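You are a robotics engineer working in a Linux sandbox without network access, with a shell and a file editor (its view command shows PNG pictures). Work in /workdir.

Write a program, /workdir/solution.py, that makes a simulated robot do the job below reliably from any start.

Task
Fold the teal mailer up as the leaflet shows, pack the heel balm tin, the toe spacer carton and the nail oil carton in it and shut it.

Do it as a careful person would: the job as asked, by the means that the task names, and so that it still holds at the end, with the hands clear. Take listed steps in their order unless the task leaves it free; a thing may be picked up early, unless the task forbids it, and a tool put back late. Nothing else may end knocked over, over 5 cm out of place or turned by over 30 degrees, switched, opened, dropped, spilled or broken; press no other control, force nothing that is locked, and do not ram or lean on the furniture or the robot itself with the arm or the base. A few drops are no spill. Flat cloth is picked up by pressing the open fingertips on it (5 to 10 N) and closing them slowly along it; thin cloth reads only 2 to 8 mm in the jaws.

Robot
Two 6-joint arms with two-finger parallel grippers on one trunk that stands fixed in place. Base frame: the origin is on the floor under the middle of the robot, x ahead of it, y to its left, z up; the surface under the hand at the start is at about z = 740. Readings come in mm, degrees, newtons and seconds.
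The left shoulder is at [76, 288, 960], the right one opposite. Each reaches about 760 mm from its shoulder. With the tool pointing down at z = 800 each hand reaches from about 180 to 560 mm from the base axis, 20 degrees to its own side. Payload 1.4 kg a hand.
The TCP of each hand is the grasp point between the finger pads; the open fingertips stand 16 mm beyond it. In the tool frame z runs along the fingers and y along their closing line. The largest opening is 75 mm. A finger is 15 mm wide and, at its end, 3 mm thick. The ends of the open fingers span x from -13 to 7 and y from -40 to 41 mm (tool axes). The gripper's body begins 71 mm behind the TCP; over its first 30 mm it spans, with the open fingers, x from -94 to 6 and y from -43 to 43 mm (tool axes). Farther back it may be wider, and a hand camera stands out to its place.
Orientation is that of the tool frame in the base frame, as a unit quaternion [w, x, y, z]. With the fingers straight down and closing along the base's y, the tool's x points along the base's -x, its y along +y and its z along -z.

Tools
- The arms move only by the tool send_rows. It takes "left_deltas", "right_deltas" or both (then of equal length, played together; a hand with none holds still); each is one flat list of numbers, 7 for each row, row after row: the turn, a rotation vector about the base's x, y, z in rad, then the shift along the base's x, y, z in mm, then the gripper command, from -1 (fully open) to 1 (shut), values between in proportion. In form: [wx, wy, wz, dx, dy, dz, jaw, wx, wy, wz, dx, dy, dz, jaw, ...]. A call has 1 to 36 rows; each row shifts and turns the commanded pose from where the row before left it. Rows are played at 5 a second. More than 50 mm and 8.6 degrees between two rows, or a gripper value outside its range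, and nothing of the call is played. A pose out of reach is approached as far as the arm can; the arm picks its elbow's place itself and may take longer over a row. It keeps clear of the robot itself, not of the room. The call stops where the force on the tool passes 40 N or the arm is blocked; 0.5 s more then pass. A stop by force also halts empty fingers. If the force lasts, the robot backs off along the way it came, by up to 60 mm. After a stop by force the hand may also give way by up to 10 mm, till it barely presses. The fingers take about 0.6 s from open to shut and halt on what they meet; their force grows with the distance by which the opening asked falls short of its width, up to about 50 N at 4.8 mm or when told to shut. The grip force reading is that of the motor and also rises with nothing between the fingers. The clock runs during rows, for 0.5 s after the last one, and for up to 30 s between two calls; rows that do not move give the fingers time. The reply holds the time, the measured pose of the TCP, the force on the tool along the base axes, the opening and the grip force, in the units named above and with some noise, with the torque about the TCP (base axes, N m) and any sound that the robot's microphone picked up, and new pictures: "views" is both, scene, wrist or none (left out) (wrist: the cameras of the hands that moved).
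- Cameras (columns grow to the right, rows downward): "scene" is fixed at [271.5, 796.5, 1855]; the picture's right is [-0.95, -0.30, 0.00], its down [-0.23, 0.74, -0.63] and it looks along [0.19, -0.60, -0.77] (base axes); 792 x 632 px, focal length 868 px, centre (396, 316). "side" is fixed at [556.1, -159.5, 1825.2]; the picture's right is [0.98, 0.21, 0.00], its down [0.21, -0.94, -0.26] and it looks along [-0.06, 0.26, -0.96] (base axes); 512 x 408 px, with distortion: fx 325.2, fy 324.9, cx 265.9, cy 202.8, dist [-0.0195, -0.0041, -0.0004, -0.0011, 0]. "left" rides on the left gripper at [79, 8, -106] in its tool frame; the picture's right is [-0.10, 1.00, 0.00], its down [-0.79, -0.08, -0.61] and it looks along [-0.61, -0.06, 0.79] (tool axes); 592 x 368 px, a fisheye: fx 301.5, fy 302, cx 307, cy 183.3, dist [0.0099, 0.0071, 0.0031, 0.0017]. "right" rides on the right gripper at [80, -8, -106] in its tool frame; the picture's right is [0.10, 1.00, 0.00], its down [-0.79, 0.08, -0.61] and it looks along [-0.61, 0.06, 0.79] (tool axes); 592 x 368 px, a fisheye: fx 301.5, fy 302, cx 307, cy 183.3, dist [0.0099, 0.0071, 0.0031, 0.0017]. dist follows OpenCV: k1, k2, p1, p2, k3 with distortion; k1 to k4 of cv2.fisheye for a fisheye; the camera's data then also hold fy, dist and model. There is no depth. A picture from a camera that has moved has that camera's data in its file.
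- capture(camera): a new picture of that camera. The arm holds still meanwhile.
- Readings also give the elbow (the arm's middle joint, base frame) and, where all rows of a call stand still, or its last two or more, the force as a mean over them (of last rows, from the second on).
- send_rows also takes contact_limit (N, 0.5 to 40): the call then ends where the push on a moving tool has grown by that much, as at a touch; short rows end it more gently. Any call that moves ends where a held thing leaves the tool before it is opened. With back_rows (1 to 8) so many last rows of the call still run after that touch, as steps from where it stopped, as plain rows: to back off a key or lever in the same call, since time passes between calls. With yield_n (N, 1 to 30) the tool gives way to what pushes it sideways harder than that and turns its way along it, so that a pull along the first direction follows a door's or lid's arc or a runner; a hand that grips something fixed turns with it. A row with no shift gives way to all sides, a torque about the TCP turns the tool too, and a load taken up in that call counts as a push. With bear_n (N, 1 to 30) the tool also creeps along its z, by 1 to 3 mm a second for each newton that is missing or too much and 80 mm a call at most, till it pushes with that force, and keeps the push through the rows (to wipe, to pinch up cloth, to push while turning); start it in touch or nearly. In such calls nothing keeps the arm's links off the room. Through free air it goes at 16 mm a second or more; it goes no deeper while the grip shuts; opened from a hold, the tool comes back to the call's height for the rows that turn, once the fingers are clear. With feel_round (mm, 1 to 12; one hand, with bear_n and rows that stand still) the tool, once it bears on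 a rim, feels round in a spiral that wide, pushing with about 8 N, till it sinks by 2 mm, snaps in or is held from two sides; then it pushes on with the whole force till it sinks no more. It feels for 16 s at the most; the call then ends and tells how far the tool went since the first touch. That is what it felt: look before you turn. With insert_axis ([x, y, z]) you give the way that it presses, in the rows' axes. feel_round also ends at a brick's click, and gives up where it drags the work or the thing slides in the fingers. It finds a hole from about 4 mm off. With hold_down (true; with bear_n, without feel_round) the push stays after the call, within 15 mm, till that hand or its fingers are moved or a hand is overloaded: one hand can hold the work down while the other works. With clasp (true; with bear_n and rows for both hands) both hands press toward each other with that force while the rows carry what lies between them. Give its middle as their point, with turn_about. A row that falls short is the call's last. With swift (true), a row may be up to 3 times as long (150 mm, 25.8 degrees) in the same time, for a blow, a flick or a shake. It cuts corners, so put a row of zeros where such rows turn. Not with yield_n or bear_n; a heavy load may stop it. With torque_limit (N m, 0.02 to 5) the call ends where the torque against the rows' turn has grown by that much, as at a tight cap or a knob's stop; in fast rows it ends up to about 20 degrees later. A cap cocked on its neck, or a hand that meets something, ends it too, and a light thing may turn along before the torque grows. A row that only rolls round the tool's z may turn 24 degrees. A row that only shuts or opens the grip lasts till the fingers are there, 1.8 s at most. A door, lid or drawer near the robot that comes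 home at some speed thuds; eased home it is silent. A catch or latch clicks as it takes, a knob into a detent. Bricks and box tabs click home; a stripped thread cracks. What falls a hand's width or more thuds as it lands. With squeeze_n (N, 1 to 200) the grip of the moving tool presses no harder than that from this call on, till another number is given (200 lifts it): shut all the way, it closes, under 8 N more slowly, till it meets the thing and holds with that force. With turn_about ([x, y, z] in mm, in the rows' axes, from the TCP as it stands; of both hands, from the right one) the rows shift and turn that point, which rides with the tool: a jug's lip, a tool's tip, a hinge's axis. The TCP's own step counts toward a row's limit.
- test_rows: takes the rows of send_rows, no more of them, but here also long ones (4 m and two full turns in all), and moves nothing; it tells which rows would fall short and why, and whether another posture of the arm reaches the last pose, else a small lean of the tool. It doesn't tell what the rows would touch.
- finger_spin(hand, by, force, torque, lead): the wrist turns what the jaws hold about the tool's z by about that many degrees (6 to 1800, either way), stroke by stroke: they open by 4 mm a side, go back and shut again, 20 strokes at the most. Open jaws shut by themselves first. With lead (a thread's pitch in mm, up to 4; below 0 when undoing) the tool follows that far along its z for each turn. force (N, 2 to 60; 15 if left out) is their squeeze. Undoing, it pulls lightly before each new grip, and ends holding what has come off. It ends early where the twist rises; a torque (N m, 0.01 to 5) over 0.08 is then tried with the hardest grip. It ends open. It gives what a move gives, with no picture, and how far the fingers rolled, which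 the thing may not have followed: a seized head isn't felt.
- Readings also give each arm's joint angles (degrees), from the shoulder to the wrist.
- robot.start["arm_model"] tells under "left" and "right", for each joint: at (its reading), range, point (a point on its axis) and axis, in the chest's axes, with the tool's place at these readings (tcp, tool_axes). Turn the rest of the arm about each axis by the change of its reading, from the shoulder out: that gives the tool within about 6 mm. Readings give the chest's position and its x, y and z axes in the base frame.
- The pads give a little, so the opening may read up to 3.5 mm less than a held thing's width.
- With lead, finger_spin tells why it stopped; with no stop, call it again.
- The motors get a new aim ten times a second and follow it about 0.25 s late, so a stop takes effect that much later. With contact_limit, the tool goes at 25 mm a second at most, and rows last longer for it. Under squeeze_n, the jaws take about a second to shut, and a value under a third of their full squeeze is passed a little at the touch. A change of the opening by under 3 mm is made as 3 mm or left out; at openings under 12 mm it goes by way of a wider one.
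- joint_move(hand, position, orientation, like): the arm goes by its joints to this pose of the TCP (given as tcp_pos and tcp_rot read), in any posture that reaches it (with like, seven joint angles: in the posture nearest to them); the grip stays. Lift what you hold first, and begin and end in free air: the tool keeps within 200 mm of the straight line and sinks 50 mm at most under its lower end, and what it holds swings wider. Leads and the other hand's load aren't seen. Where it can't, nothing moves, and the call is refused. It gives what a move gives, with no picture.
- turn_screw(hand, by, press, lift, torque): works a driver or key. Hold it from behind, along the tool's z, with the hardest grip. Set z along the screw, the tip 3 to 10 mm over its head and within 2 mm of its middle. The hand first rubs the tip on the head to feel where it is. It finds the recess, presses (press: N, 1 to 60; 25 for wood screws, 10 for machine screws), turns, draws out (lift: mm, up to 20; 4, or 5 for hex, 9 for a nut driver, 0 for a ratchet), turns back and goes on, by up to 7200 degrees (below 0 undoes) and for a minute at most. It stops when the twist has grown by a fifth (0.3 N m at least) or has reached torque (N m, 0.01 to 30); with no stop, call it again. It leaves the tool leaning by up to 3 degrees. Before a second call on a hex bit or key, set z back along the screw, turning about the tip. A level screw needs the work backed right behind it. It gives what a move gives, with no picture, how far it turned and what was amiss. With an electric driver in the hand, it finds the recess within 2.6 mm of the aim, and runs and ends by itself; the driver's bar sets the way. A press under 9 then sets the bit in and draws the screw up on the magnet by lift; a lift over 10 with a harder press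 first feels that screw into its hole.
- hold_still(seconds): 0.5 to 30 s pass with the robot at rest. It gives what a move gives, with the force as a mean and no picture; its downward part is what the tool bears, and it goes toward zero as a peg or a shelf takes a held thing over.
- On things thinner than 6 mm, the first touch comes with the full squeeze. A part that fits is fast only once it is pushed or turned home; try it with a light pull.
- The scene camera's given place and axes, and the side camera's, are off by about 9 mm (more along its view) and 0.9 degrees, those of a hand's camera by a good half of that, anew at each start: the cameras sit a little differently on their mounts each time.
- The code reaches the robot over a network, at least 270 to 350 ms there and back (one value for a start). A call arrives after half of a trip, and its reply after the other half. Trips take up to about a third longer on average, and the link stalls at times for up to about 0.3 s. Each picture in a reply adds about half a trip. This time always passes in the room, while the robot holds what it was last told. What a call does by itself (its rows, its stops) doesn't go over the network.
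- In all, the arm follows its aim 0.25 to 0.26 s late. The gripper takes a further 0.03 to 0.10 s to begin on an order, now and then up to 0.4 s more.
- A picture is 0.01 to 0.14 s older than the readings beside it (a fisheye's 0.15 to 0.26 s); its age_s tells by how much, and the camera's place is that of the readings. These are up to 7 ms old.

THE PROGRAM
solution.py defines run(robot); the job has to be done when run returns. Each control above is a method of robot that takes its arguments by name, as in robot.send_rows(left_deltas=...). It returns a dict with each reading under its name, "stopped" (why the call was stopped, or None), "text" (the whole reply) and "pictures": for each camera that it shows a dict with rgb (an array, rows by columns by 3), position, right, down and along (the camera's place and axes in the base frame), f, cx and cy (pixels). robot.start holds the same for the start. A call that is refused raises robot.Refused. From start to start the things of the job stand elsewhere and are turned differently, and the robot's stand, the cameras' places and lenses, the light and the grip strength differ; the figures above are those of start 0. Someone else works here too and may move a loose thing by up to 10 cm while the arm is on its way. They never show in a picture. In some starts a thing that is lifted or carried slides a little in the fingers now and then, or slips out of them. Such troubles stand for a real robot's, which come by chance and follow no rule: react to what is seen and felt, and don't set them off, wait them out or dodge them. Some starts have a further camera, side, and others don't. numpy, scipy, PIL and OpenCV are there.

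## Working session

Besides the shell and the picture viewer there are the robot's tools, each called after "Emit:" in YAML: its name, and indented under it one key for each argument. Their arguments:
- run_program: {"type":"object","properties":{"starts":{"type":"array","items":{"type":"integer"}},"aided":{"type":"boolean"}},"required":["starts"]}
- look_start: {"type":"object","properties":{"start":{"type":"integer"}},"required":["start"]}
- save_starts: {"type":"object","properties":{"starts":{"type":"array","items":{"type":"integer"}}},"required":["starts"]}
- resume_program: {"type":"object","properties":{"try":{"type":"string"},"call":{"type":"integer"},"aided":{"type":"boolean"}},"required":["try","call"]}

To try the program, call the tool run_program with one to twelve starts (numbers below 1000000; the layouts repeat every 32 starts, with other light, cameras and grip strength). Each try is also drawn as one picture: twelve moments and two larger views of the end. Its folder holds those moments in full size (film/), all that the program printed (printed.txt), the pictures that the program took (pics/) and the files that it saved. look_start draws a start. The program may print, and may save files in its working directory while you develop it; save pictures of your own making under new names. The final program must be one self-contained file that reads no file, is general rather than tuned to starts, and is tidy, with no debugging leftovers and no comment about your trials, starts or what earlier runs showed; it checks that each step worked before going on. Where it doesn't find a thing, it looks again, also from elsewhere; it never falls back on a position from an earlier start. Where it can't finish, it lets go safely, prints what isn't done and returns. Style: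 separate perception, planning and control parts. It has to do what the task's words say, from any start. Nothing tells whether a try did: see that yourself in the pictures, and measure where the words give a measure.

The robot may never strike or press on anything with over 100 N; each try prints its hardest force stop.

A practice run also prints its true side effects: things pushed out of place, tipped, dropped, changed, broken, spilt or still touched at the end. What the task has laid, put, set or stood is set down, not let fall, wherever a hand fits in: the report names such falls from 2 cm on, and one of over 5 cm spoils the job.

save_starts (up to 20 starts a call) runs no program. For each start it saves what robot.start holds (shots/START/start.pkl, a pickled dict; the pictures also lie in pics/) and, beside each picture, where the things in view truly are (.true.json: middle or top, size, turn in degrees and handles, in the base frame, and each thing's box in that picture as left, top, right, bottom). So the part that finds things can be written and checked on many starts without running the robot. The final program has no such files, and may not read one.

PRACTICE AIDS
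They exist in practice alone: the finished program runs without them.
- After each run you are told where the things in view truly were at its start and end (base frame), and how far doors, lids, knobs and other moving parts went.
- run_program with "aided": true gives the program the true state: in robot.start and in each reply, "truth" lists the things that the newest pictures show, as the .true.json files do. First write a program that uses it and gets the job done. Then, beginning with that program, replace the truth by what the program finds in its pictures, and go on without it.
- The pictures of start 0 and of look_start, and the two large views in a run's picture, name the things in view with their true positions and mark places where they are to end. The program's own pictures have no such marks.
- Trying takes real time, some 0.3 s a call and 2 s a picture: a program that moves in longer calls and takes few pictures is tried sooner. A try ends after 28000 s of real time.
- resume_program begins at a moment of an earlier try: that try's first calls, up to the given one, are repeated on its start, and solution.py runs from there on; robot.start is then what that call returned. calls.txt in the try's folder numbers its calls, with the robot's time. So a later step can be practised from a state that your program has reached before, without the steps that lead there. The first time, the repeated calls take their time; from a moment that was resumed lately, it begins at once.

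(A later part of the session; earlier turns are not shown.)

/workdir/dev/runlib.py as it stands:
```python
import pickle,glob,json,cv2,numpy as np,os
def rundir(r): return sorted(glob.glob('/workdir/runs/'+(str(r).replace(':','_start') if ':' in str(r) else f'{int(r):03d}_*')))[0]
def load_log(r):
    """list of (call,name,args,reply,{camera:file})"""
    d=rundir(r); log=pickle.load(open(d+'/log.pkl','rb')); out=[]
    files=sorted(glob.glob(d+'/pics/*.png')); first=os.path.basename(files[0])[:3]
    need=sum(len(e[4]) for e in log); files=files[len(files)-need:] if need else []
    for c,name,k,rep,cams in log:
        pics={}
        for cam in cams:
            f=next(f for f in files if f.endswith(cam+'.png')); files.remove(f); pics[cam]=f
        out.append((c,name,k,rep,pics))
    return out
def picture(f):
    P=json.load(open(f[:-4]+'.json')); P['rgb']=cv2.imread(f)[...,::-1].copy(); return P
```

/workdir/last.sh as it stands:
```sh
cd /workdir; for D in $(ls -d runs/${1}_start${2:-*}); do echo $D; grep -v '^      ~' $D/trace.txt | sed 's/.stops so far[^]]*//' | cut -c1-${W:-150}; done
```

```bash
cd /workdir && cat src/56_moves2.py src/30_mailer.py
```

```text
class Load:
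    """An item between the right hand's fingers; `flip` is the camera's azimuth in the item's frame."""

    def __init__(self, item, flip, lean, tilt):
        self.item, self.flip, self.lean, self.tilt = item, flip, lean, tilt
        self.width = 2 * item.half[1]

    def way(self, spot, azimuth, more_lean=0., more_tilt=0., **more):
        """The waypoint at which the lowest corner of the fingertips is level with a spot between them."""
        lean, tilt = self.lean + more_lean, self.tilt + more_tilt
        return Way(spot + .5 * self.width * abs(sin(tilt)) * Z, leaning(azimuth, lean, tilt),
                   vec(7. * np.tanh(self.lean / 5.), 0., 16.), **more)

    def check(self, m):
        m.check_grip('right', self.width - 6., self.width + 5.)


def pick_up(m, load, skew):
    """Takes a carton off its middle, so that it will lie farther back in the mailer than the fingers can go."""
    item = load.item
    spot = 9. * (not item.round) * heading(load.flip)

    def gripping(height, **more):
        return load.way(spot + height * Z, load.flip + skew, frame=item.place, **more)

    m.reach('right', gripping(item.top + 45., opening=min(load.width + 30., OPEN)))
    m.look_at(item)
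    m.blocks = [block for block in m.blocks if block is not item]
    m.move('right', gripping(item.top + 12.), gripping(item.bottom + 2., step=6.), Way(force=-3 * Z), still=1)
    m.move('right', Way(opening=load.width + 12., rows=2), Way(opening=load.width, shut=True), still=6,
           squeeze=item.squeeze)
    load.check(m)
    m.load = load
    m.move('right', Way(force=NO_FORCE), gripping(item.bottom + 20., step=8.), gripping(item.top + 45.))


def set_down(m, spot, rise, *axes, frame=None):
    load = m.load

    def over(height, **more):
        return load.way(spot + height * Z, *axes, frame=frame, **more)

    m.reach('right', over(rise, shut=True))
    if frame is None:
        m.look('right')
    load.check(m)
    m.move('right', over(rise - 10.), over(25., step=15.), over(2., step=6.), Way(force=-3 * Z), still=1)
    m.load = None
    m.move('right', Way(force=-Z, opening=load.width + 8., shut=False, rows=3), over(25., force=NO_FORCE, step=8.),
           over(rise))


@tunable(u=(-9, -4, 2), shift=(-3, 0, 3), swing=(-12, 0, 12), more_lean=(-12, -4, 12), more_tilt=(-15, 0, 15))
def put_in(m, v, facing, u, shift, swing, more_lean, more_tilt):
    """Sets the load down on the mailer's base, with the camera toward the azimuth `facing`."""
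    set_down(m, vec(u, v + shift, CARD), 95., facing + swing, more_lean, more_tilt)


@tunable(lean=(-15, 38, 49), tilt=(-9, 0, 9), skew=(-8, 0, 8), **put_in.limits)
def pack(m, item, flip, lean, tilt, skew, **placing):
    pick_up(m, Load(item, flip, lean, tilt), skew)
    put_in(m, **placing)


@tunable(along=(-90, 0, 90), across=(-40, 0, 40), lean=(0, 30, 42))
def draw_board(m, board, along, across, lean):
    """Draws the board a little toward the right shoulder, for an item that lies out of reach."""
    home = unit((shoulder('right') - board.place) * (X + Y)) @ rz(m.box.place[2])
    spot = m.box.relative(board.place + rz(board.place[2]) @ vec(along, across, 0.)) * (X + Y) + board.top * Z
    press_down(m, 'right', spot, leaning(np.degrees(np.arctan2(home[1], home[0])), lean, 0.), 40., 7.)
    m.move('right', Way(spot + 28 * home, force=3 * home - 7 * Z, step=5.), still=1)
    lift_off(m, 'right')


def clamping(m, name, spot, approach, camera, folds, **more):
    """The waypoint with a finger on each face of a panel, both pointing to an azimuth of the flat blank."""
    R, p = (part[INDEX[name]] for part in panel_frames(m.box.folded(folds).angles))
    y, z = camera * R[:, 2], R @ heading(approach)
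    return Way(R @ vec(*spot, 0.) + p, np.c_[np.cross(y, z), y, z], TIP, folds=folds, **more)


def hold_tuck(m, side, camera, lean, along):
    """Clamps the upright tuck; gives the function for the waypoints that move it."""
    def holding(folds, **more):
        return clamping(m, 'tuck', (274., side * along), 180. + side * lean, side * camera, folds, **more)

    def as_it_stands():
        return Way(holding({}).at, holding({'lid': max(m.box['lid'] + m.box['tuck'], -3.), 'tuck': 0.}).R)

    hand, grip = FLANK[side], as_it_stands()
    m.reach(hand, Way(grip.at - 62 * grip.R[:, 2], grip.R, TIP, 50., touch={'tuck': ANYHOW, 'lid': ANYHOW}))
    m.look(hand)
    grip = as_it_stands()
    m.move(hand, Way(grip.at - 50 * grip.R[:, 2], grip.R), Way(grip.at, step=12.), Way(opening=4., rows=4),
           Way(shut=True), still=2, squeeze=HARDEST_GRIP)
    m.check_grip(hand, .3, 9.)
    m.move(hand, holding({'lid': 0., 'tuck': 0.}, force=-6 * Z))
    return holding


@tunable(lean=(0, 50, 65), along=(25, 52, 68), **sweep_limits((1, 40, 200), (-53, 0, 252)))
def fold_wing(m, side, camera, lean, along, angle, **postures):
    """One hand holds the lid by its tuck, the other folds a wing so far over that it stays square."""
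    hold_tuck(m, -side, camera, lean, along)
    spot = vec(196., side * 133.)
    sweep(m, side, FLANK[side] + ' wing', (spot, spot), 170., angle, postures, brace=.5)
    m.park(FLANK[side])
    open_and_leave(m, FLANK[-side])
    m.park(FLANK[-side])


@tunable(lean=(-20, 50, 60), along=(-30, -17, 50), lid=(-22, -22, -8))
def fold_tuck(m, side, camera, lean, along, lid, angle):
    """Turns the clamped tuck over while bearing down on the mailer through the lid."""
    hand, holding = FLANK[side], hold_tuck(m, side, camera, lean, along)
    m.move(hand, *(holding({'tuck': a, 'lid': lid * min(a / 30., 1.)}, force=-10 * Z)
                   for a in np.linspace(0., angle, 9)), still=2)
    rest = rest_after(angle)
    m.move(hand, *(holding({'tuck': a, 'lid': lid * (a - rest) / (angle - rest)}, force=-8 * Z)
                   for a in np.linspace(angle, rest, 5)[1:]))
    open_and_leave(m, hand)


def crease_moment(angle, rest):
    """What it takes, in N mm, to hold the lid's or the tuck's crease at an angle."""
    return 25. + 3.9 * (angle - max(rest, rest_after(angle)))


@tunable(lean=(-15, 22, 35), along=(-45, 22, 45), first_tilt=(5, 40, 40), stop_u=(-10, 13, 25), stop_v=(0, 48, 50),
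         stop_camera=(40, 159, 200))
def lead_tuck_in(m, side, camera, lean, along, first_tilt, stop_u, stop_v, stop_camera):
    """One finger leads the tuck into the mailer, which the other hand stops; the second follows on the lid."""
    hand, other = FLANK[side], FLANK[-side]
    fork, wide, rest = Fork('front', camera, lean, 0.), 34., m.box['tuck']

    def leading(lid, tuck, tilt, share=1.):
        folds = {'lid': lid, 'tuck': tuck}
        box = m.box.folded(folds)
        spot, normal = box.on_panel('tuck', 276., along)
        arms = [spot - box.on_panel('lid', u, along)[0] for u in (124.7, 244.)]
        fx, fz = np.linalg.solve([(arm[2], -arm[0]) for arm in arms],
                                 [-crease_moment(lid, 0.), -crease_moment(tuck, rest)])
        return Way(spot - CARD / 2 * normal, fork.axes(tilt), fork.outer(wide), wide, folds=folds,
                   force=share * vec(fx, 0., fz), step=10.)

    def pressing(lid, tuck, tilt, opening, force):
        folds = {'lid': lid, 'tuck': tuck}
        spot, normal = m.box.folded(folds).on_panel('lid', 224., along)
        return Way(spot - CARD / 2 * normal, fork.axes(tilt), fork.inner(opening), opening, folds=folds,
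                   force=force * normal, step=6.)

    first = leading(m.box['lid'], rest, first_tilt, 0.)
    m.reach(hand, Way(first.at + 35 * Z, first.R, first.point, wide, touch={'tuck': ANYHOW, 'lid': ANYHOW}))
    m.look(hand)
    lid, rest = m.box['lid'], m.box['tuck']
    m.move(hand, leading(lid, rest, first_tilt, 0.), leading(lid + .2 * (46. - lid), rest + 12., first_tilt),
           leading(lid + .55 * (46. - lid), rest + 20., (first_tilt + 40.) / 2), leading(46., rest + 26., 40.))
    R = posture(stop_u, -side * stop_v, -side * stop_camera)

    def stop():
        return m.box.on_panel('back', 110., along)[0] + CARD / 2 * X

    m.reach(other, Way(stop() + 25 * X + 30 * Z, R, tip_corner(R, -X), 0., touch={'back': FROM_OUTSIDE}))
    m.look(other)
    m.move(other, Way(stop() + 20 * X), Way(stop() + 2 * X, step=6.))
    m.move(hand, leading(53., 102., 50.), leading(57., 118., 56.), brace=1.)
    m.move(hand, leading(64., 120., 57.), leading(70., 114., 55.), brace=1.)
    m.move(hand, pressing(74., 104., 35., wide, 3.), pressing(80., 98., 20., 45., 4.), brace=1.)
    m.move(other, Way(stop() + 25 * X + 30 * Z))
    m.move(hand, pressing(85., 94., 20., 45., 5.), still=1)
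    lift_off(m, hand)


@tunable(v=(-45, 0, 45), lean_u=(-40, -10, 30), lean_v=(-40, 0, 40), camera=(60, 180, 300))
def press_lid(m, hand, v, lean_u, lean_v, camera):
    """Presses the lid down until it is level with the walls."""
    def pushing(lid, force):
        return fingertip_on(m, 'lid', 226., v, {'lid': lid, 'tuck': 180. - lid}, posture(lean_u, lean_v, camera),
                            force, step=6.)

    first = pushing(m.box['lid'], 0.)
    m.reach(hand, Way(first.at + 35 * Z, first.R, first.point, 0., touch={'lid': ANYHOW, 'tuck': ANYHOW}))
    m.look(hand)
    m.move(hand, pushing(m.box['lid'], 0.), pushing(90., 8.), still=2)
    m.push_home(hand, -Z, 24.)
    m.check_home(hand, -Z, 'the lid')
    lift_off(m, hand)
# ======================================================================
# Model of the mailer
# ======================================================================

CARD = 2.8
HALF_DEPTH, HALF_WIDTH, WALL = 61.5, 103., 63.2
FLANK = {1: 'left', -1: 'right'}


class Panel:
    """A flat part of the blank; it folds up about a crease on its parent."""

    def __init__(self, name, parent, crease, inward, corners):
        self.name, self.parent = name, parent
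        self.crease = vec(*crease, 0.)
        self.inward = inward
        self.axis = np.cross(Z, heading(inward))
        self.corners = np.c_[np.array(corners, float), np.zeros(len(corners))]


def blank_panels():
    def mirrored(corners):
        return [(u, -v) for u, v in corners[::-1]]

    def rectangle(u0, u1, v0, v1):
        return [(u0, v0), (u1, v0), (u1, v1), (u0, v1)]

    rounded = [(283 + 18 * cos(a), 69.5 + 18 * sin(a)) for a in (0, 45, 90)]
    ear = [(64.5, 99.8), (122.7, 99.8), (120.5, 134), (106.5, 158), (68, 158), (64.5, 154)]
    wing = [(128, 91.8), (236, 91.8), (218, 146.5), (178, 146.5), (158, 134), (140, 119), (130, 104)]
    inner = [(-58.5, 173.1), (58.5, 173.1), (55.5, 234.7), (-55.5, 234.7)]
    panels = [
        Panel('base', None, (0, 0), 0, rectangle(-61.5, 61.5, -103, 103)),
        Panel('front', 'base', (-61.5, 0), 0, rectangle(-124.7, -61.5, -99.8, 99.8)),
        Panel('back', 'base', (61.5, 0), 180, rectangle(61.5, 124.7, -99.8, 99.8)),
        Panel('lid', 'back', (124.7, 0), 180, rectangle(124.7, 244, -91.8, 91.8)),
        Panel('tuck', 'lid', (244, 0), 180, [(244, -87.5)] + mirrored(rounded) + rounded + [(244, 87.5)])]
    for s, flank in FLANK.items():
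        for name, parent, v, corners in (
                ('front ear', 'front', 99.8, [(-u, v) for u, v in ear[::-1]]),
                ('back ear', 'back', 99.8, ear),
                ('outer', 'base', 103., rectangle(-62.5, 62.5, 103, 166.4)),
                ('top', flank + ' outer', 166.4, rectangle(-58.5, 58.5, 166.4, 173.1)),
                ('inner', flank + ' top', 173.1, inner),
                ('wing', 'lid', 91.8, wing)):
            panels.append(Panel(f'{flank} {name}', parent, (0, s * v), -90 * s,
                                corners if s > 0 else mirrored(corners)))
    return panels


PANELS = blank_panels()
INDEX = {panel.name: i for i, panel in enumerate(PANELS)}


def panel_borders():
    """Outward normals and offsets of the borders of each panel, padded to eight."""
    normals, offsets = np.zeros((len(PANELS), 8, 3)), np.zeros((len(PANELS), 8))
    for i, panel in enumerate(PANELS):
        n = unit(np.cross(np.roll(panel.corners, -1, 0) - panel.corners, Z))
        normals[i, :len(n)], offsets[i, :len(n)] = n, (n * panel.corners).sum(1)
    return normals, offsets


BORDER_NORMALS, BORDER_OFFSETS = panel_borders()


def panel_frames(angles):
    """Rotation and shift of each panel in the mailer's frame, for (stacks of) crease angles."""
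    R = np.zeros(angles.shape + (3, 3))
    p = np.zeros(angles.shape + (3,))
    R[..., 0, :, :], p[..., 0, :] = np.eye(3), CARD / 2 * Z
    for i, panel in enumerate(PANELS[1:], 1):
        axis = int(np.argmax(np.abs(panel.axis)))
        fold = axis_rotation(axis, angles[..., i] * panel.axis[axis])
        up = INDEX[panel.parent]
        R[..., i, :, :] = R[..., up, :, :] @ fold
        p[..., i, :] = p[..., up, :] + apply(R[..., up, :, :], panel.crease - fold @ panel.crease)
    return R, p


def offsets_from_panels(points, frames):
    """How far points (n, m, 3) lie beside each panel, and how far before its inner face."""
    R, p = frames
    planes = np.concatenate([BORDER_NORMALS @ transposed(R), R[..., None, :, 2]], 2)
    offsets = apply(planes, p)
    offsets[..., :8] += BORDER_OFFSETS
    n = len(points)
    heights = planes.reshape(n, -1, 3).astype('f') @ transposed(points).astype('f')
    heights = heights.reshape(n, len(PANELS), 9, -1) - offsets[..., None].astype('f')
    return np.maximum(heights[:, :, :8].max(2), 0.), heights[:, :, 8]


class Mailer:
    """Where the mailer stands, (x, y, yaw), and how far each crease is folded."""

    def __init__(self, place, angles=None, locked=()):
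        self.place = np.array(place, float)
        self.angles = np.zeros(len(PANELS)) if angles is None else np.array(angles, float)
        self.locked = dict(locked)

    def __getitem__(self, name):
        return self.angles[INDEX[name]]

    def __setitem__(self, name, angle):
        self.angles[INDEX[name]] = angle

    def moved(self, place):
        return Mailer(place, self.angles, self.locked)

    def folded(self, folds):
        other = self.moved(self.place)
        for name, angle in folds.items():
            other[name] = angle
        return other

    def lock(self, folds):
        """Notes that tabs now keep these creases at these angles."""
        self.locked.update(folds)
        self.angles = self.folded(folds).angles

    def relative(self, place):
        """A place on the table in the mailer's frame."""
        return (place - self.place) @ rz(self.place[2])

    def holds(self, thing):
        return bool((np.abs(self.relative(thing.place)[:2]) < (HALF_DEPTH - 10., HALF_WIDTH - 15.)).all())

    def in_line(self, name):
        """A panel and those of its flaps that are not yet folded."""
        return [name] + [p.name for p in PANELS if p.parent == name and abs(self[p.name]) < 20.]

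    def on_panel(self, name, u, v):
        """A point of the flat blank as it now stands, and the way that folds its panel on."""
        R, p = panel_frames(self.angles)
        i = INDEX[name]
        return R[i] @ vec(u, v, 0.) + p[i], R[i][:, 2]

    def outlines(self):
        """The corners of each panel in the robot's frame."""
        R, p = panel_frames(self.angles)
        turn, origin = frame_of(self.place)
        return [(panel.corners @ R[i].T + p[i]) @ turn.T + origin for i, panel in enumerate(PANELS)]
```

```bash
cd /workdir && cat src/50_plan.py src/52_places.py
```

```text
# ======================================================================
# Planning: hand poses, rehearsal of a move, choice of its postures
# ======================================================================

PARK = vec(-25, 5, 90, 82, 65, -30)
ANYHOW, FROM_OUTSIDE, WITH_PALM = 1, 2, 3


class Trouble(Exception):
    """A step did not go as it should."""


class Way:
    """A waypoint: the tool's `point` is to be `at` a place, with axes R.

    What is left out stays as it was.  `force` is the push that the hand is to
    exert, `shut` tells the fingers to squeeze (`opening` is then what they are
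    expected to reach), `touch` tells which panels the fingers may lie
    against, and how, and `folds` the crease angles that are expected there.
    """

    KEPT = ('at', 'R', 'point', 'opening', 'shut', 'force', 'touch')

    def __init__(self, at=None, R=None, point=None, opening=None, shut=None, force=None,
                 touch=None, folds=None, place=None, frame=None, step=25., turn=6., rows=1):
        self.at, self.R, self.point, self.opening = at, R, point, opening
        self.shut, self.force, self.touch = shut, force, touch
        self.folds, self.place, self.frame = folds or {}, place, frame
        self.step, self.turn, self.rows = step, turn, rows

    def following(self, last, place):
        """This waypoint in the robot's frame, filled in from the one before."""
        turn, origin = frame_of(place if self.frame is None else self.frame)
        full = Way(step=self.step, turn=self.turn, rows=self.rows)
        for key in self.KEPT:
            value = getattr(self, key)
            if value is None:
                value = getattr(last, key)
            elif key in ('at', 'R', 'force'):
                value = turn @ value + (origin if key == 'at' else 0.)
            setattr(full, key, value)
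        return full

    def tcp(self):
        return self.at - self.R @ self.point


def free_way(hand, q, opening):
    *_, p, R = forward(hand, q)
    return Way(p + R @ TIP, R, TIP, opening, False, np.zeros(3), {})


class Track:
    """The poses on the way from one full waypoint to the next."""

    def __init__(self, a, b, coarse=False):
        swing = turn_of(b.R @ a.R.T)
        length, angle = np.linalg.norm(b.at - a.at), np.linalg.norm(swing)
        if coarse:
            count = max(length / 30., angle / 15., 1.)
        else:
            count = max(length / b.step, angle / b.turn, np.linalg.norm(b.force - a.force) / 3.,
                        b.rows)
        self.share = share = np.arange(1., np.ceil(count) + 1.) / np.ceil(count)
        self.R = np.array([rotation(swing * t) @ a.R for t in share])
        self.point, self.force = self.between(a.point, b.point), self.between(a.force, b.force)
        self.p = self.between(a.at, b.at) - apply(self.R, self.point)
        self.opening = self.between(a.opening, b.opening)

    def between(self, a, b):
        return a + np.multiply.outer(self.share, b - a)


class Block:
    """Something on the table that the hands and the mailer have to keep clear of."""

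    def __init__(self, place, half, top):
        self.place, self.half, self.top = np.array(place, float), np.array(half, float), top

    def gap(self, points):
        turn, origin = frame_of(self.place)
        local = (points - origin) @ turn
        beside = np.maximum(np.abs(local[..., :2]) - self.half, 0.)
        return np.sqrt((beside ** 2).sum(-1) + np.maximum(local[..., 2] - self.top, 0.) ** 2)


class Item(Block):
    """One of the things to be packed; its long side lies along its yaw."""

    def __init__(self, name, colour, half, height, squeeze=None):
        super().__init__((0., 0., 0.), half, height)
        self.name, self.colour, self.height, self.squeeze = name, colour, height, squeeze
        self.round = half[0] == half[1]

    @property
    def bottom(self):
        return self.top - self.height


def room_around(balls, places, frames, blocks, touch=None):
    """Room between an arm and each of: mailer, table, other things, trunk; per posture.

    Toward the fingertips less room is asked for, and none at the tips themselves.
    """
    turn = rz(places[:, 2])
    local = (balls[:, :-5] - np.c_[places[:, :2], np.full(len(places), TABLE_Z)][:, None]) @ turn
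    beside, before = offsets_from_panels(local, frames)
    gaps = np.hypot(beside, before) - CARD / 2 - RADII[:-5]
    if touch is not None:
        pose, panel = np.nonzero(touch)
        behind = np.where((beside[pose, panel] < 1.) & (touch[pose, panel] == FROM_OUTSIDE)[:, None],
                          7. - before[pose, panel] - RADII[:-5], 99.)
        may_touch = np.where((touch[pose, panel] == WITH_PALM)[:, None], IS_HAND[:-5], IS_FINGER[:-5])
        gaps[pose, panel] = np.where(may_touch, behind, gaps[pose, panel])
    counted = FROM_TIP[:-5] > 10.
    scale = np.clip(FROM_TIP[:-5] / 50., 0.25, 1.)
    near = [gaps.min(1), local[..., 2] - RADII[:-5], np.full(local.shape[:2], 99.)]
    for block in blocks:
        near[2] = np.minimum(near[2], block.gap(balls[:, :-5]) - RADII[:-5])
    return np.c_[np.stack([(g / scale)[:, counted].min(1) for g in near], 1),
                 gap_to_trunk(balls).min(1)]


class Mover:
    """What rehearsing a move and making it have in common."""

    def __init__(self, box, stance, blocks):
        self.box, self.stance, self.blocks = box, stance, blocks
        self.grips, self.load = {}, None

    def advance(self, hand, way, coarse=False):
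        """Takes over a waypoint; gives the track to it and the mailer as it was before."""
        before = self.box.folded({})
        if way.place is not None:
            self.box.place = np.array(way.place, float)
        for name, angle in way.folds.items():
            self.box[name] = angle
        last, self.stance[hand] = self.stance[hand], way.following(self.stance[hand], self.box.place)
        return Track(last, self.stance[hand], coarse), before

    def here(self, hand):
        """Place of the hand's tool point and its axes, in the mailer's frame."""
        turn, origin = frame_of(self.box.place)
        return (self.stance[hand].at - origin) @ turn, turn.T @ self.stance[hand].R


class Rehearsal(Mover):
    """Goes through a move in thought and tells how much room it leaves."""

    def __init__(self, start):
        super().__init__(start.box.folded({}), dict(start.stance), list(start.blocks))
        self.grips, self.load, self.samples = dict(start.grips), start.load, []

    def note(self, places, angles, moving=None, track=None):
        sample, n = {'places': places, 'angles': angles}, len(places)
        for hand, way in self.stance.items():
            touch = np.zeros((n, len(PANELS)), int)
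            for name, how in way.touch.items():
                touch[:, INDEX[name]] = how
            if hand == moving:
                sample[hand] = track.p, track.R, track.opening, track.point, track.force, touch
            else:
                standing = way.tcp(), way.R, way.opening, way.point, way.force
                sample[hand] = *(np.array([part] * n, float) for part in standing), touch
        self.samples.append(sample)

    def reach(self, hand, way):
        self.stance[hand] = way.following(free_way(hand, PARK, self.stance[hand].opening), self.box.place)
        self.imagine({})

    def move(self, hand, *ways, **_):
        for way in ways:
            track, before = self.advance(hand, way, coarse=True)
            self.note(track.between(before.place, self.box.place),
                      track.between(before.angles, self.box.angles), hand, track)

    def park(self, hand):
        self.stance[hand] = free_way(hand, PARK, self.stance[hand].opening)

    def imagine(self, folds):
        """Also asks for room with the creases at these angles."""
        self.note(self.box.place[None].copy(), self.box.folded(folds).angles[None])

    def look(self, *_, **__):
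        pass

    def look_at(self, _):
        pass

    def push_home(self, *_, **__):
        pass

    def check_home(self, *_):
        pass

    def until_clicks(self, _, attempts):
        return attempts[:1]

    def check_grip(self, *_, **__):
        pass

    def margins(self):
        """For each pose: the room of each arm (limits, four kinds of gap), then between the arms."""
        places, angles = (np.concatenate([s[key] for s in self.samples]) for key in ('places', 'angles'))
        frames = panel_frames(angles)
        columns, commanded = [], []
        for hand in SIDE:
            p, R, opening, point, force, touch = map(np.concatenate, zip(*(s[hand] for s in self.samples)))
            q, margin = inverse(hand, p, R)
            balls = arm_balls(hand, q, opening) + (p - forward(hand, q)[4])[:, None]
            room = room_around(balls, places, frames, self.blocks, touch)
            hard = np.linalg.norm(force, axis=1) > 5.
            if hard.any():
                q = q[hard] + wind_up(hand, q[hard], point[hard], force[hard])
                balls[hard] = arm_balls(hand, q, opening[hard])
                margin[hard] = np.minimum(margin[hard], np.minimum(q - JOINT_LOW, JOINT_HIGH - q).min(1))
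                room[hard, -1] = gap_to_trunk(balls[hard]).min(1)
            columns += [2. * margin[:, None], room]
            commanded.append(balls)
        return np.hstack(columns + [gap_between_arms(*commanded)[:, None]])


def tunable(**limits):
    """Marks a move whose named arguments may be chosen: (least, usual, most) for each."""
    def mark(move):
        move.limits = limits
        return move
    return mark


def rate(start, move, choice):
    """A smooth measure of the room that a move leaves, and the least room."""
    rehearsal = Rehearsal(start)
    move(rehearsal, **choice)
    margins = rehearsal.margins()
    least = margins.min()
    return least - 4. * np.log(np.exp((least - margins) / 4.).sum(1).mean()), least


def tune(start, move, options, enough=10., trials=160):
    """The arguments for a move, near to those of one of the options, that leave room; and that room."""
    random = np.random.default_rng(0)
    names = list(move.limits)
    low, usual, high = np.array([move.limits[name] for name in names], float).reshape(-1, 3).T
    rated = []
    for option in options:
        choice = {**dict(zip(names, usual)), **option}
        rated.append((*rate(start, move, choice), choice))
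        if rated[-1][1] >= enough:
            return choice, rated[-1][1]
    best = None
    for score, least, choice in sorted(rated, key=lambda r: -r[0])[:3]:
        values = first = vec(*(choice[name] for name in names))
        spread = 0.08
        for _ in range(trials if names else 0):
            change = random.normal(0., spread, len(names)) * (high - low)
            if random.random() < .2:
                change = (first - values) * random.random()
            varied = np.clip(values + change * (random.random(len(names)) < 0.4), low, high)
            trial = {**choice, **dict(zip(names, varied))}
            new_score, new_least = rate(start, move, trial)
            new_score -= 8. * (((varied - first) / (high - low)) ** 2).sum()
            spread = np.clip(spread * (1.3 if new_score > score else 0.96), 0.02, 0.2)
            if new_score > score:
                score, least, choice, values = new_score, new_least, trial, varied
            if least >= enough:
                return choice, least
        if best is None or least > best[1]:
            best = choice, least
    return best


def free_route(start, hand, q_from, q_to, opening, bulk):
    """Postures by which an arm gets through free air from one posture to another."""
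    other = start.stance[OTHER[hand]]
    other_balls = arm_balls(OTHER[hand], inverse(OTHER[hand], other.tcp(), other.R)[0][None],
                            vec(other.opening))
    R, p = panel_frames(start.box.angles)

    def room(q):
        n = len(q)
        balls = arm_balls(hand, q, np.full(n, opening))
        frames = np.broadcast_to(R, (n,) + R.shape), np.broadcast_to(p, (n,) + p.shape)
        around = room_around(balls, np.tile(start.box.place, (n, 1)), frames, start.blocks)
        tips = balls[:, FROM_TIP < 1.]
        turn, origin = frame_of(start.box.place)
        beside = np.hypot(*offsets_from_panels((tips - origin) @ turn, frames)).min((1, 2)) - bulk
        return np.c_[around, tips[..., 2].min(1) - TABLE_Z - bulk, beside, gap_between_arms(balls, other_balls)].min(1)

    def is_free(i, j):
        share = np.linspace(0., 1., int(cost[i, j] / 15.) + 2)
        need = np.minimum(own[i] - 4. + .1 * share * cost[i, j], own[j] - 4. + .1 * (1. - share) * cost[i, j])
        return (room(nodes[i] + share[:, None] * (nodes[j] - nodes[i])) >= np.minimum(need, asked)).all()

    random = np.random.default_rng(0)
    for asked in (25., 12., 4., 2., -8.):
        nodes = np.vstack([q_from, q_to, postures_around(hand, q_from, q_to, random)])
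        own, tcp = room(nodes), forward(hand, nodes)[4]
        cost = np.linalg.norm(tcp[:, None] - tcp, axis=2) + 3. * np.abs(nodes[:, None] - nodes).max(2) + 30.
        unfit, checked = np.nonzero(own[2:] < min(asked, own[:2].min() + 10.))[0] + 2, set()
        cost[unfit] = cost[:, unfit] = np.inf
        while route := shortest_route(cost):
            for i, j in set(zip(route, route[1:])) - checked:
                checked.add((i, j))
                if not is_free(i, j):
                    cost[i, j] = cost[j, i] = np.inf
                    break
            else:
                return nodes[route]
    raise Trouble(f'the {hand} arm finds no free way')


def postures_around(hand, q_from, q_to, random):
    """Postures that may serve as stages on an arm's way."""
    postures = [PARK]
    for q in (q_from, q_to, (q_from + q_to) / 2):
        *_, tcp, axes = forward(hand, q)
        home = unit(shoulder(hand) - tcp)
        shifts = [60 * Z, 120 * Z, 190 * Z, -60 * axes[:, 2], -120 * axes[:, 2], 50 * home + 20 * Z, 100 * home + 50 * Z]
        shifts += list(random.normal(0., 70., (14, 3)) + 70 * Z)
        lifted, margin = inverse(hand, tcp + np.array(shifts), np.tile(axes, (len(shifts), 1, 1)))
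        postures += list(lifted[margin > 3.]) + [q - vec(0., rise, 0., 0., 0., 0.) for rise in (8., 18.)]
        postures += [(q + PARK) / 2 + random.normal(0., 10., 6) for _ in range(4)]
    return np.clip(postures, JOINT_LOW + 2., JOINT_HIGH - 2.)


def shortest_route(cost):
    """Cheapest chain of nodes from node 0 to node 1, or None."""
    total, came_from = cost[0].copy(), np.zeros(len(cost), int)
    total[0] = 0.
    for _ in range(4):
        via = total[:, None] + cost
        better = via.min(0) < total
        came_from[better], total[better] = via.argmin(0)[better], via.min(0)[better]
    if not np.isfinite(total[1]):
        return None
    route = [1]
    while route[-1]:
        route.append(int(came_from[route[-1]]))
    return route[::-1]


# ======================================================================
# Planning: where on the table the mailer is worked on
# ======================================================================

class Station:
    """A place at which some folds come easy, how much each of x, y and yaw matters, and
    the spots (panel, u, v) around the mailer that the fingers need there."""

    def __init__(self, ideal, scale, elbow_room=()):
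        self.ideal, self.scale, self.elbow_room = vec(*ideal), vec(*scale), elbow_room

    def awkwardness(self, places):
        off = places - self.ideal
        return np.linalg.norm(np.c_[off[:, :2], wrap(off[:, 2])] / self.scale, axis=1)


FOR_END_WALLS = Station((415, 120, 89), (35, 70, 5), [('base', -150, v) for v in (-50, 0, 50)])
FOR_SIDE_WALLS = Station((380, 70, 0), (30, 60, 6), [('right inner', u, -265) for u in (-25, 10)])
FOR_THE_LID = Station((400, 85, 3), (18, 35, 7))


class Floorplan:
    """The part of the table, from its near edge to a far limit, on which the mailer may be slid."""

    ROOM = 15.

    def __init__(self, near, far):
        self.near, self.far = near, far

    def leeway(self, m, places, spots=()):
        """The room that the mailer, folded as it is, would have at each place."""
        R, p = panel_frames(m.box.angles)
        rim = apply(R[EDGE_PANEL[::3]], EDGE_POINT[::3]) + p[EDGE_PANEL[::3]]
        rim = np.vstack([rim] + [m.box.on_panel(*spot)[0] for spot in spots])
        points = rim @ transposed(rz(places[:, 2])) + (places * (X + Y) + TABLE_Z * Z)[:, None]
        rooms = [block.gap(points) for block in m.blocks if not m.box.holds(block)]
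        rooms += [self.far - points[..., 0], points[..., 0] - 130.]
        return np.minimum(np.min(rooms, (0, 2)), places[:, 0] - self.near - 35.)

    def cost(self, m, station, places):
        overhang = (self.near - places[:, 0] + HALF_DEPTH * np.abs(cos(places[:, 2]))
                    + HALF_WIDTH * np.abs(sin(places[:, 2])))
        crowding = self.ROOM - self.leeway(m, places, station.elbow_room)
        return station.awkwardness(places) + np.maximum(overhang - 5., 0.) / 10. + np.maximum(crowding / 5., 0.) ** 2

    def better_place(self, m, station, gain):
        """The best place for a station, or None if the mailer stands about as well already."""
        grid = itertools.product(np.arange(-20., 121., 10.), np.arange(-60., 261., 20.), np.arange(-1.5, 1.6, .5))
        places = station.ideal + np.array(list(grid)) * (1., 1., station.scale[2])
        costs = self.cost(m, station, places)
        if self.cost(m, station, m.box.place[None])[0] < costs.min() + gain:
            return None
        return places[np.argmin(costs)]

    def route(self, m, goal):
        """Places by which the mailer slides to a goal clear of everything else."""
        start = m.box.place
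        change = vec(*(goal - start)[:2], wrap(goal[2] - start[2]))
        share = np.linspace(0., 1., 17)[1:, None]
        wanted = np.minimum(self.leeway(m, start[None]) + 60. * share[:, 0] - 5., self.ROOM)
        rated = []
        for bulge in itertools.product((0, -25, 25, -50, 50), range(0, 201, 25), (0, -.1, .1, -.2, .2)):
            places = start + share * change + 4. * share * (1. - share) * bulge * vec(1., 1., change[2])
            lack = np.maximum(wanted - self.leeway(m, places), 0.).sum()
            rated.append((20. * lack + np.abs(bulge) @ (1., 1., 200.), places[1::2]))
        return min(rated, key=lambda entry: entry[0])[1]
```

```bash
cd /workdir && W=200 sh last.sh 060 8 | tail -40; cat dev/pic.py; ls runs/060_start8/pics | head -40
```

```text
runs/060_start8
   [372] look lr 0.83 [381 110 4] err [4 -1 -1]  
# shut the lid @372 t=875 real=4
 = lead_tuck_in Lik=11@0/26 lean=22 along=22 first_tilt=40 stop_u=13 stop_v=48 stop_camera=159 side=-1 camera=-1 
   [376] look r 0.80 [381 110 3] err [4 -1 -0]  
   [379] peek [381 110 4] err [4 -1 -1] li=36(+10) tu=92(-10) 
   [382] look l 0.86 [381 110 4] err [5 -1 -1]  
   [385] peek [381 110 4] err [5 -1 -1]  
   [388] peek [381 110 3] err [6 -1 -0] li=40(+17) tu=113(+5) 
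   [391] peek [381 110 3] err [6 -1 0]  
   [394] peek [391 117 -2] err [-5 -8 4] li=84(-4) tu=61(+37) 
   [397] peek [391 117 -2] err [-5 -8 4]  
   [400] peek [391 117 -2] err [-5 -8 4] tu=53(+41) 
   [403] peek [392 117 -2] err [-6 -8 4] li=58(+27) 
   [408] look lr 0.92 moved[32 -15 4] [412 96 8] err [7 -2 -1] li=53(-2) tu=60(+1) 
stopped
wall 21:22:28 21:24:05 calls 408 time 924.5 real 97
# pic.py RUN cols scale crop(x0,y0,x1,y1 or -) calls...
import sys; sys.path.insert(0,'/workdir/dev')
from runlib import *
log=load_log(sys.argv[1]); cols,sc=int(sys.argv[2]),float(sys.argv[3]); crop=None if sys.argv[4]=='-' else [int(x) for x in sys.argv[4].split(',')]
ims=[]
for c in sys.argv[5:]:
    e=next(e for e in log if e[0]>=int(c) and e[4])
    for cam,f in e[4].items():
        im=cv2.imread(f)
        if crop and cam=='scene': im=im[crop[1]:crop[3],crop[0]:crop[2]]
        k=sc if cam=='scene' or not crop else (crop[3]-crop[1])*sc/im.shape[0]
        im=cv2.resize(im,None,fx=k,fy=k,interpolation=cv2.INTER_AREA if k<1 else cv2.INTER_CUBIC); cv2.putText(im,str(e[0]),(3,14),0,.5,(0,0,255),1); ims.append(im)
rows=[ims[i:i+cols] for i in range(0,len(ims),cols)]
rows=[np.hstack([cv2.copyMakeBorder(i,0,max(j.shape[0] for j in r)-i.shape[0],0,2,0) for i in r]) for r in rows]
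W=max(r.shape[1] for r in rows); cv2.imwrite('/workdir/v/a.png',np.vstack([cv2.copyMakeBorder(r,0,2,0,W-r.shape[1],0) for r in rows]))
420_right.json
420_right.png
421_scene.json
421_scene.png
422_left.json
422_left.png
423_right.json
423_right.png
426_scene.json
426_scene.png
427_right.json
427_right.png
429_scene.json
429_scene.png
430_right.json
430_right.png
432_scene.json
432_scene.png
433_left.json
433_left.png
435_scene.json
435_scene.png
436_right.json
436_right.png
438_scene.json
438_scene.png
439_right.json
439_right.png
441_scene.json
441_scene.png
442_right.json
442_right.png
444_scene.json
444_scene.png
445_right.json
445_right.png
447_scene.json
447_scene.png
448_right.json
448_right.png
```

```bash
cd /workdir && python3 dev/pic.py 060 4 1.3 200,150,520,420 379 385 388 391 394 397
```

```text
(no output)
```

View /workdir/v/a.png

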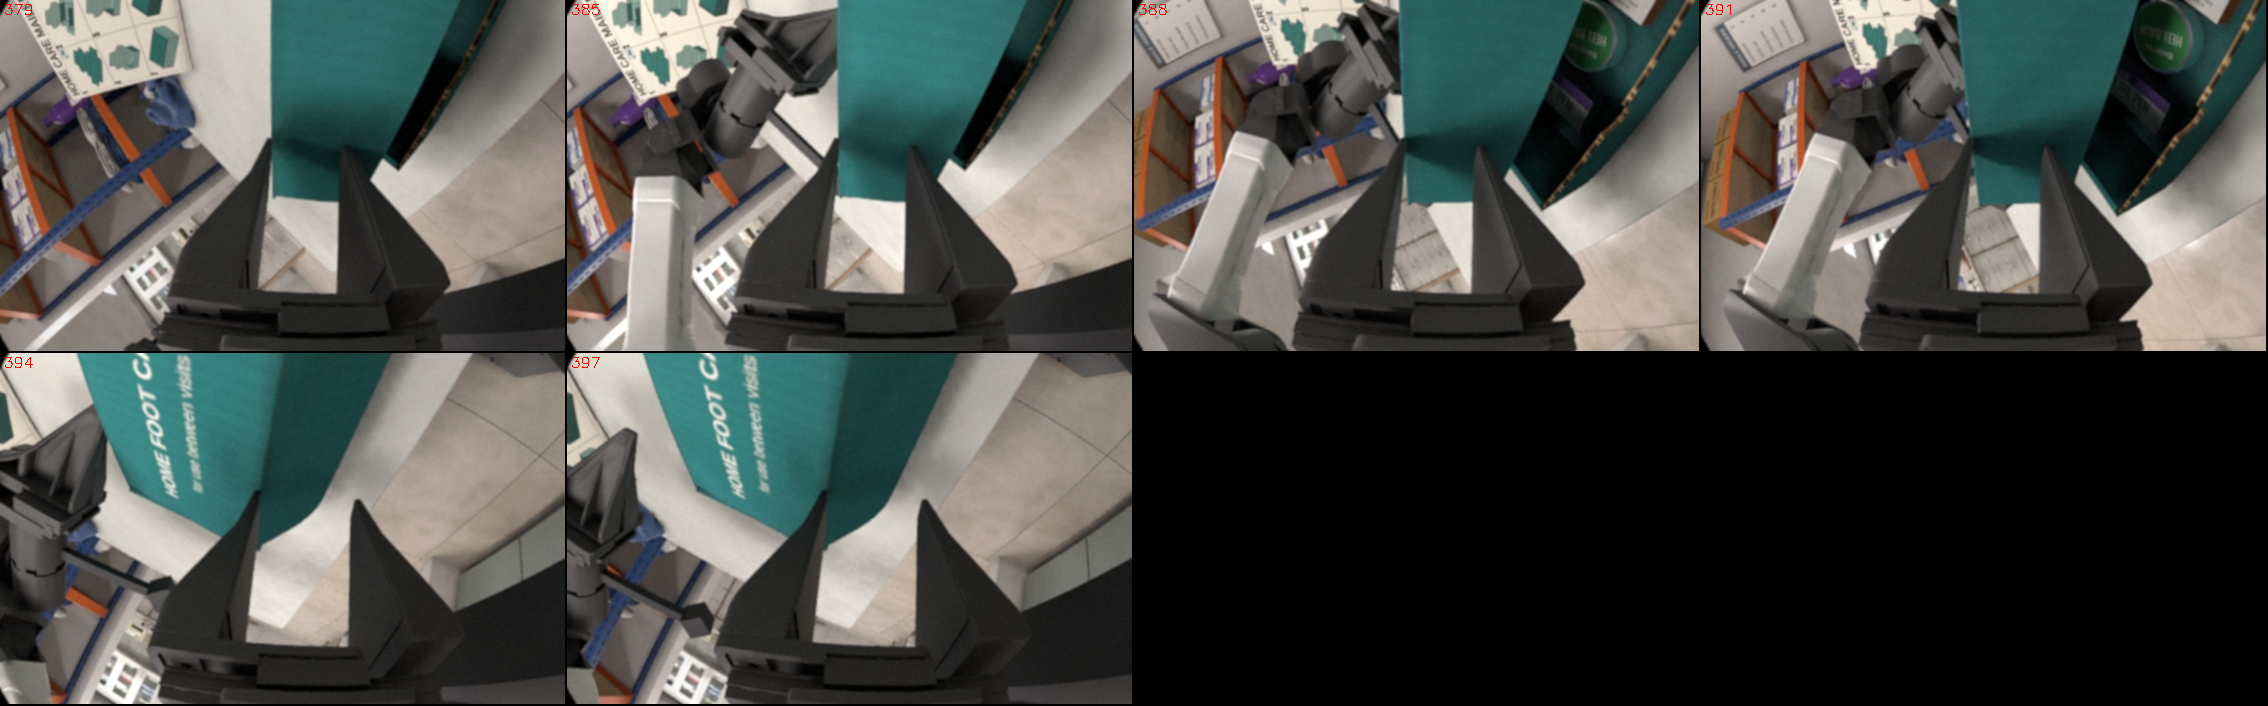

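```bash
cd /workdir && python3 dev/pic.py 060 3 2 200,130,520,400 378 384 387 390 393 396; grep -n '~' runs/060_start8/trace.txt | cut -c1-220
```

```text
4:      ~374 travel r at [42 22 239] short [-1 -6 -2] w 34.2
6:      ~377 move r at [-49 22 131] short [-10 -1 -9] w 34.0
8:      ~380 travel l at [89 22 80] short [2 1 4] w 0.0
10:      ~383 move l at [64 22 50] short [1 2 0] w 0.0
12:      ~386 move r at [-45 22 95] short [-13 0 -30] w 34.4
14:      ~389 move r at [-52 22 70] short [-22 -3 -53] w 34.7
16:      ~392 move r at [-38 22 81] short [7 -4 5] w 45.4
18:      ~395 move l at [87 22 80] short [1 0 -2] w 0.0
20:      ~398 move r at [-39 22 72] short [6 -4 1] w 45.2
22:      ~401 move r at [-52 7 117] short [-1 -4 -3] w 45.4
24:      ~404 travel l at [-48 255 271] short [2 1 -4] w 0.0
25:      ~405 travel r at [-83 -467 271] short [2 1 -2] w 45.4
```

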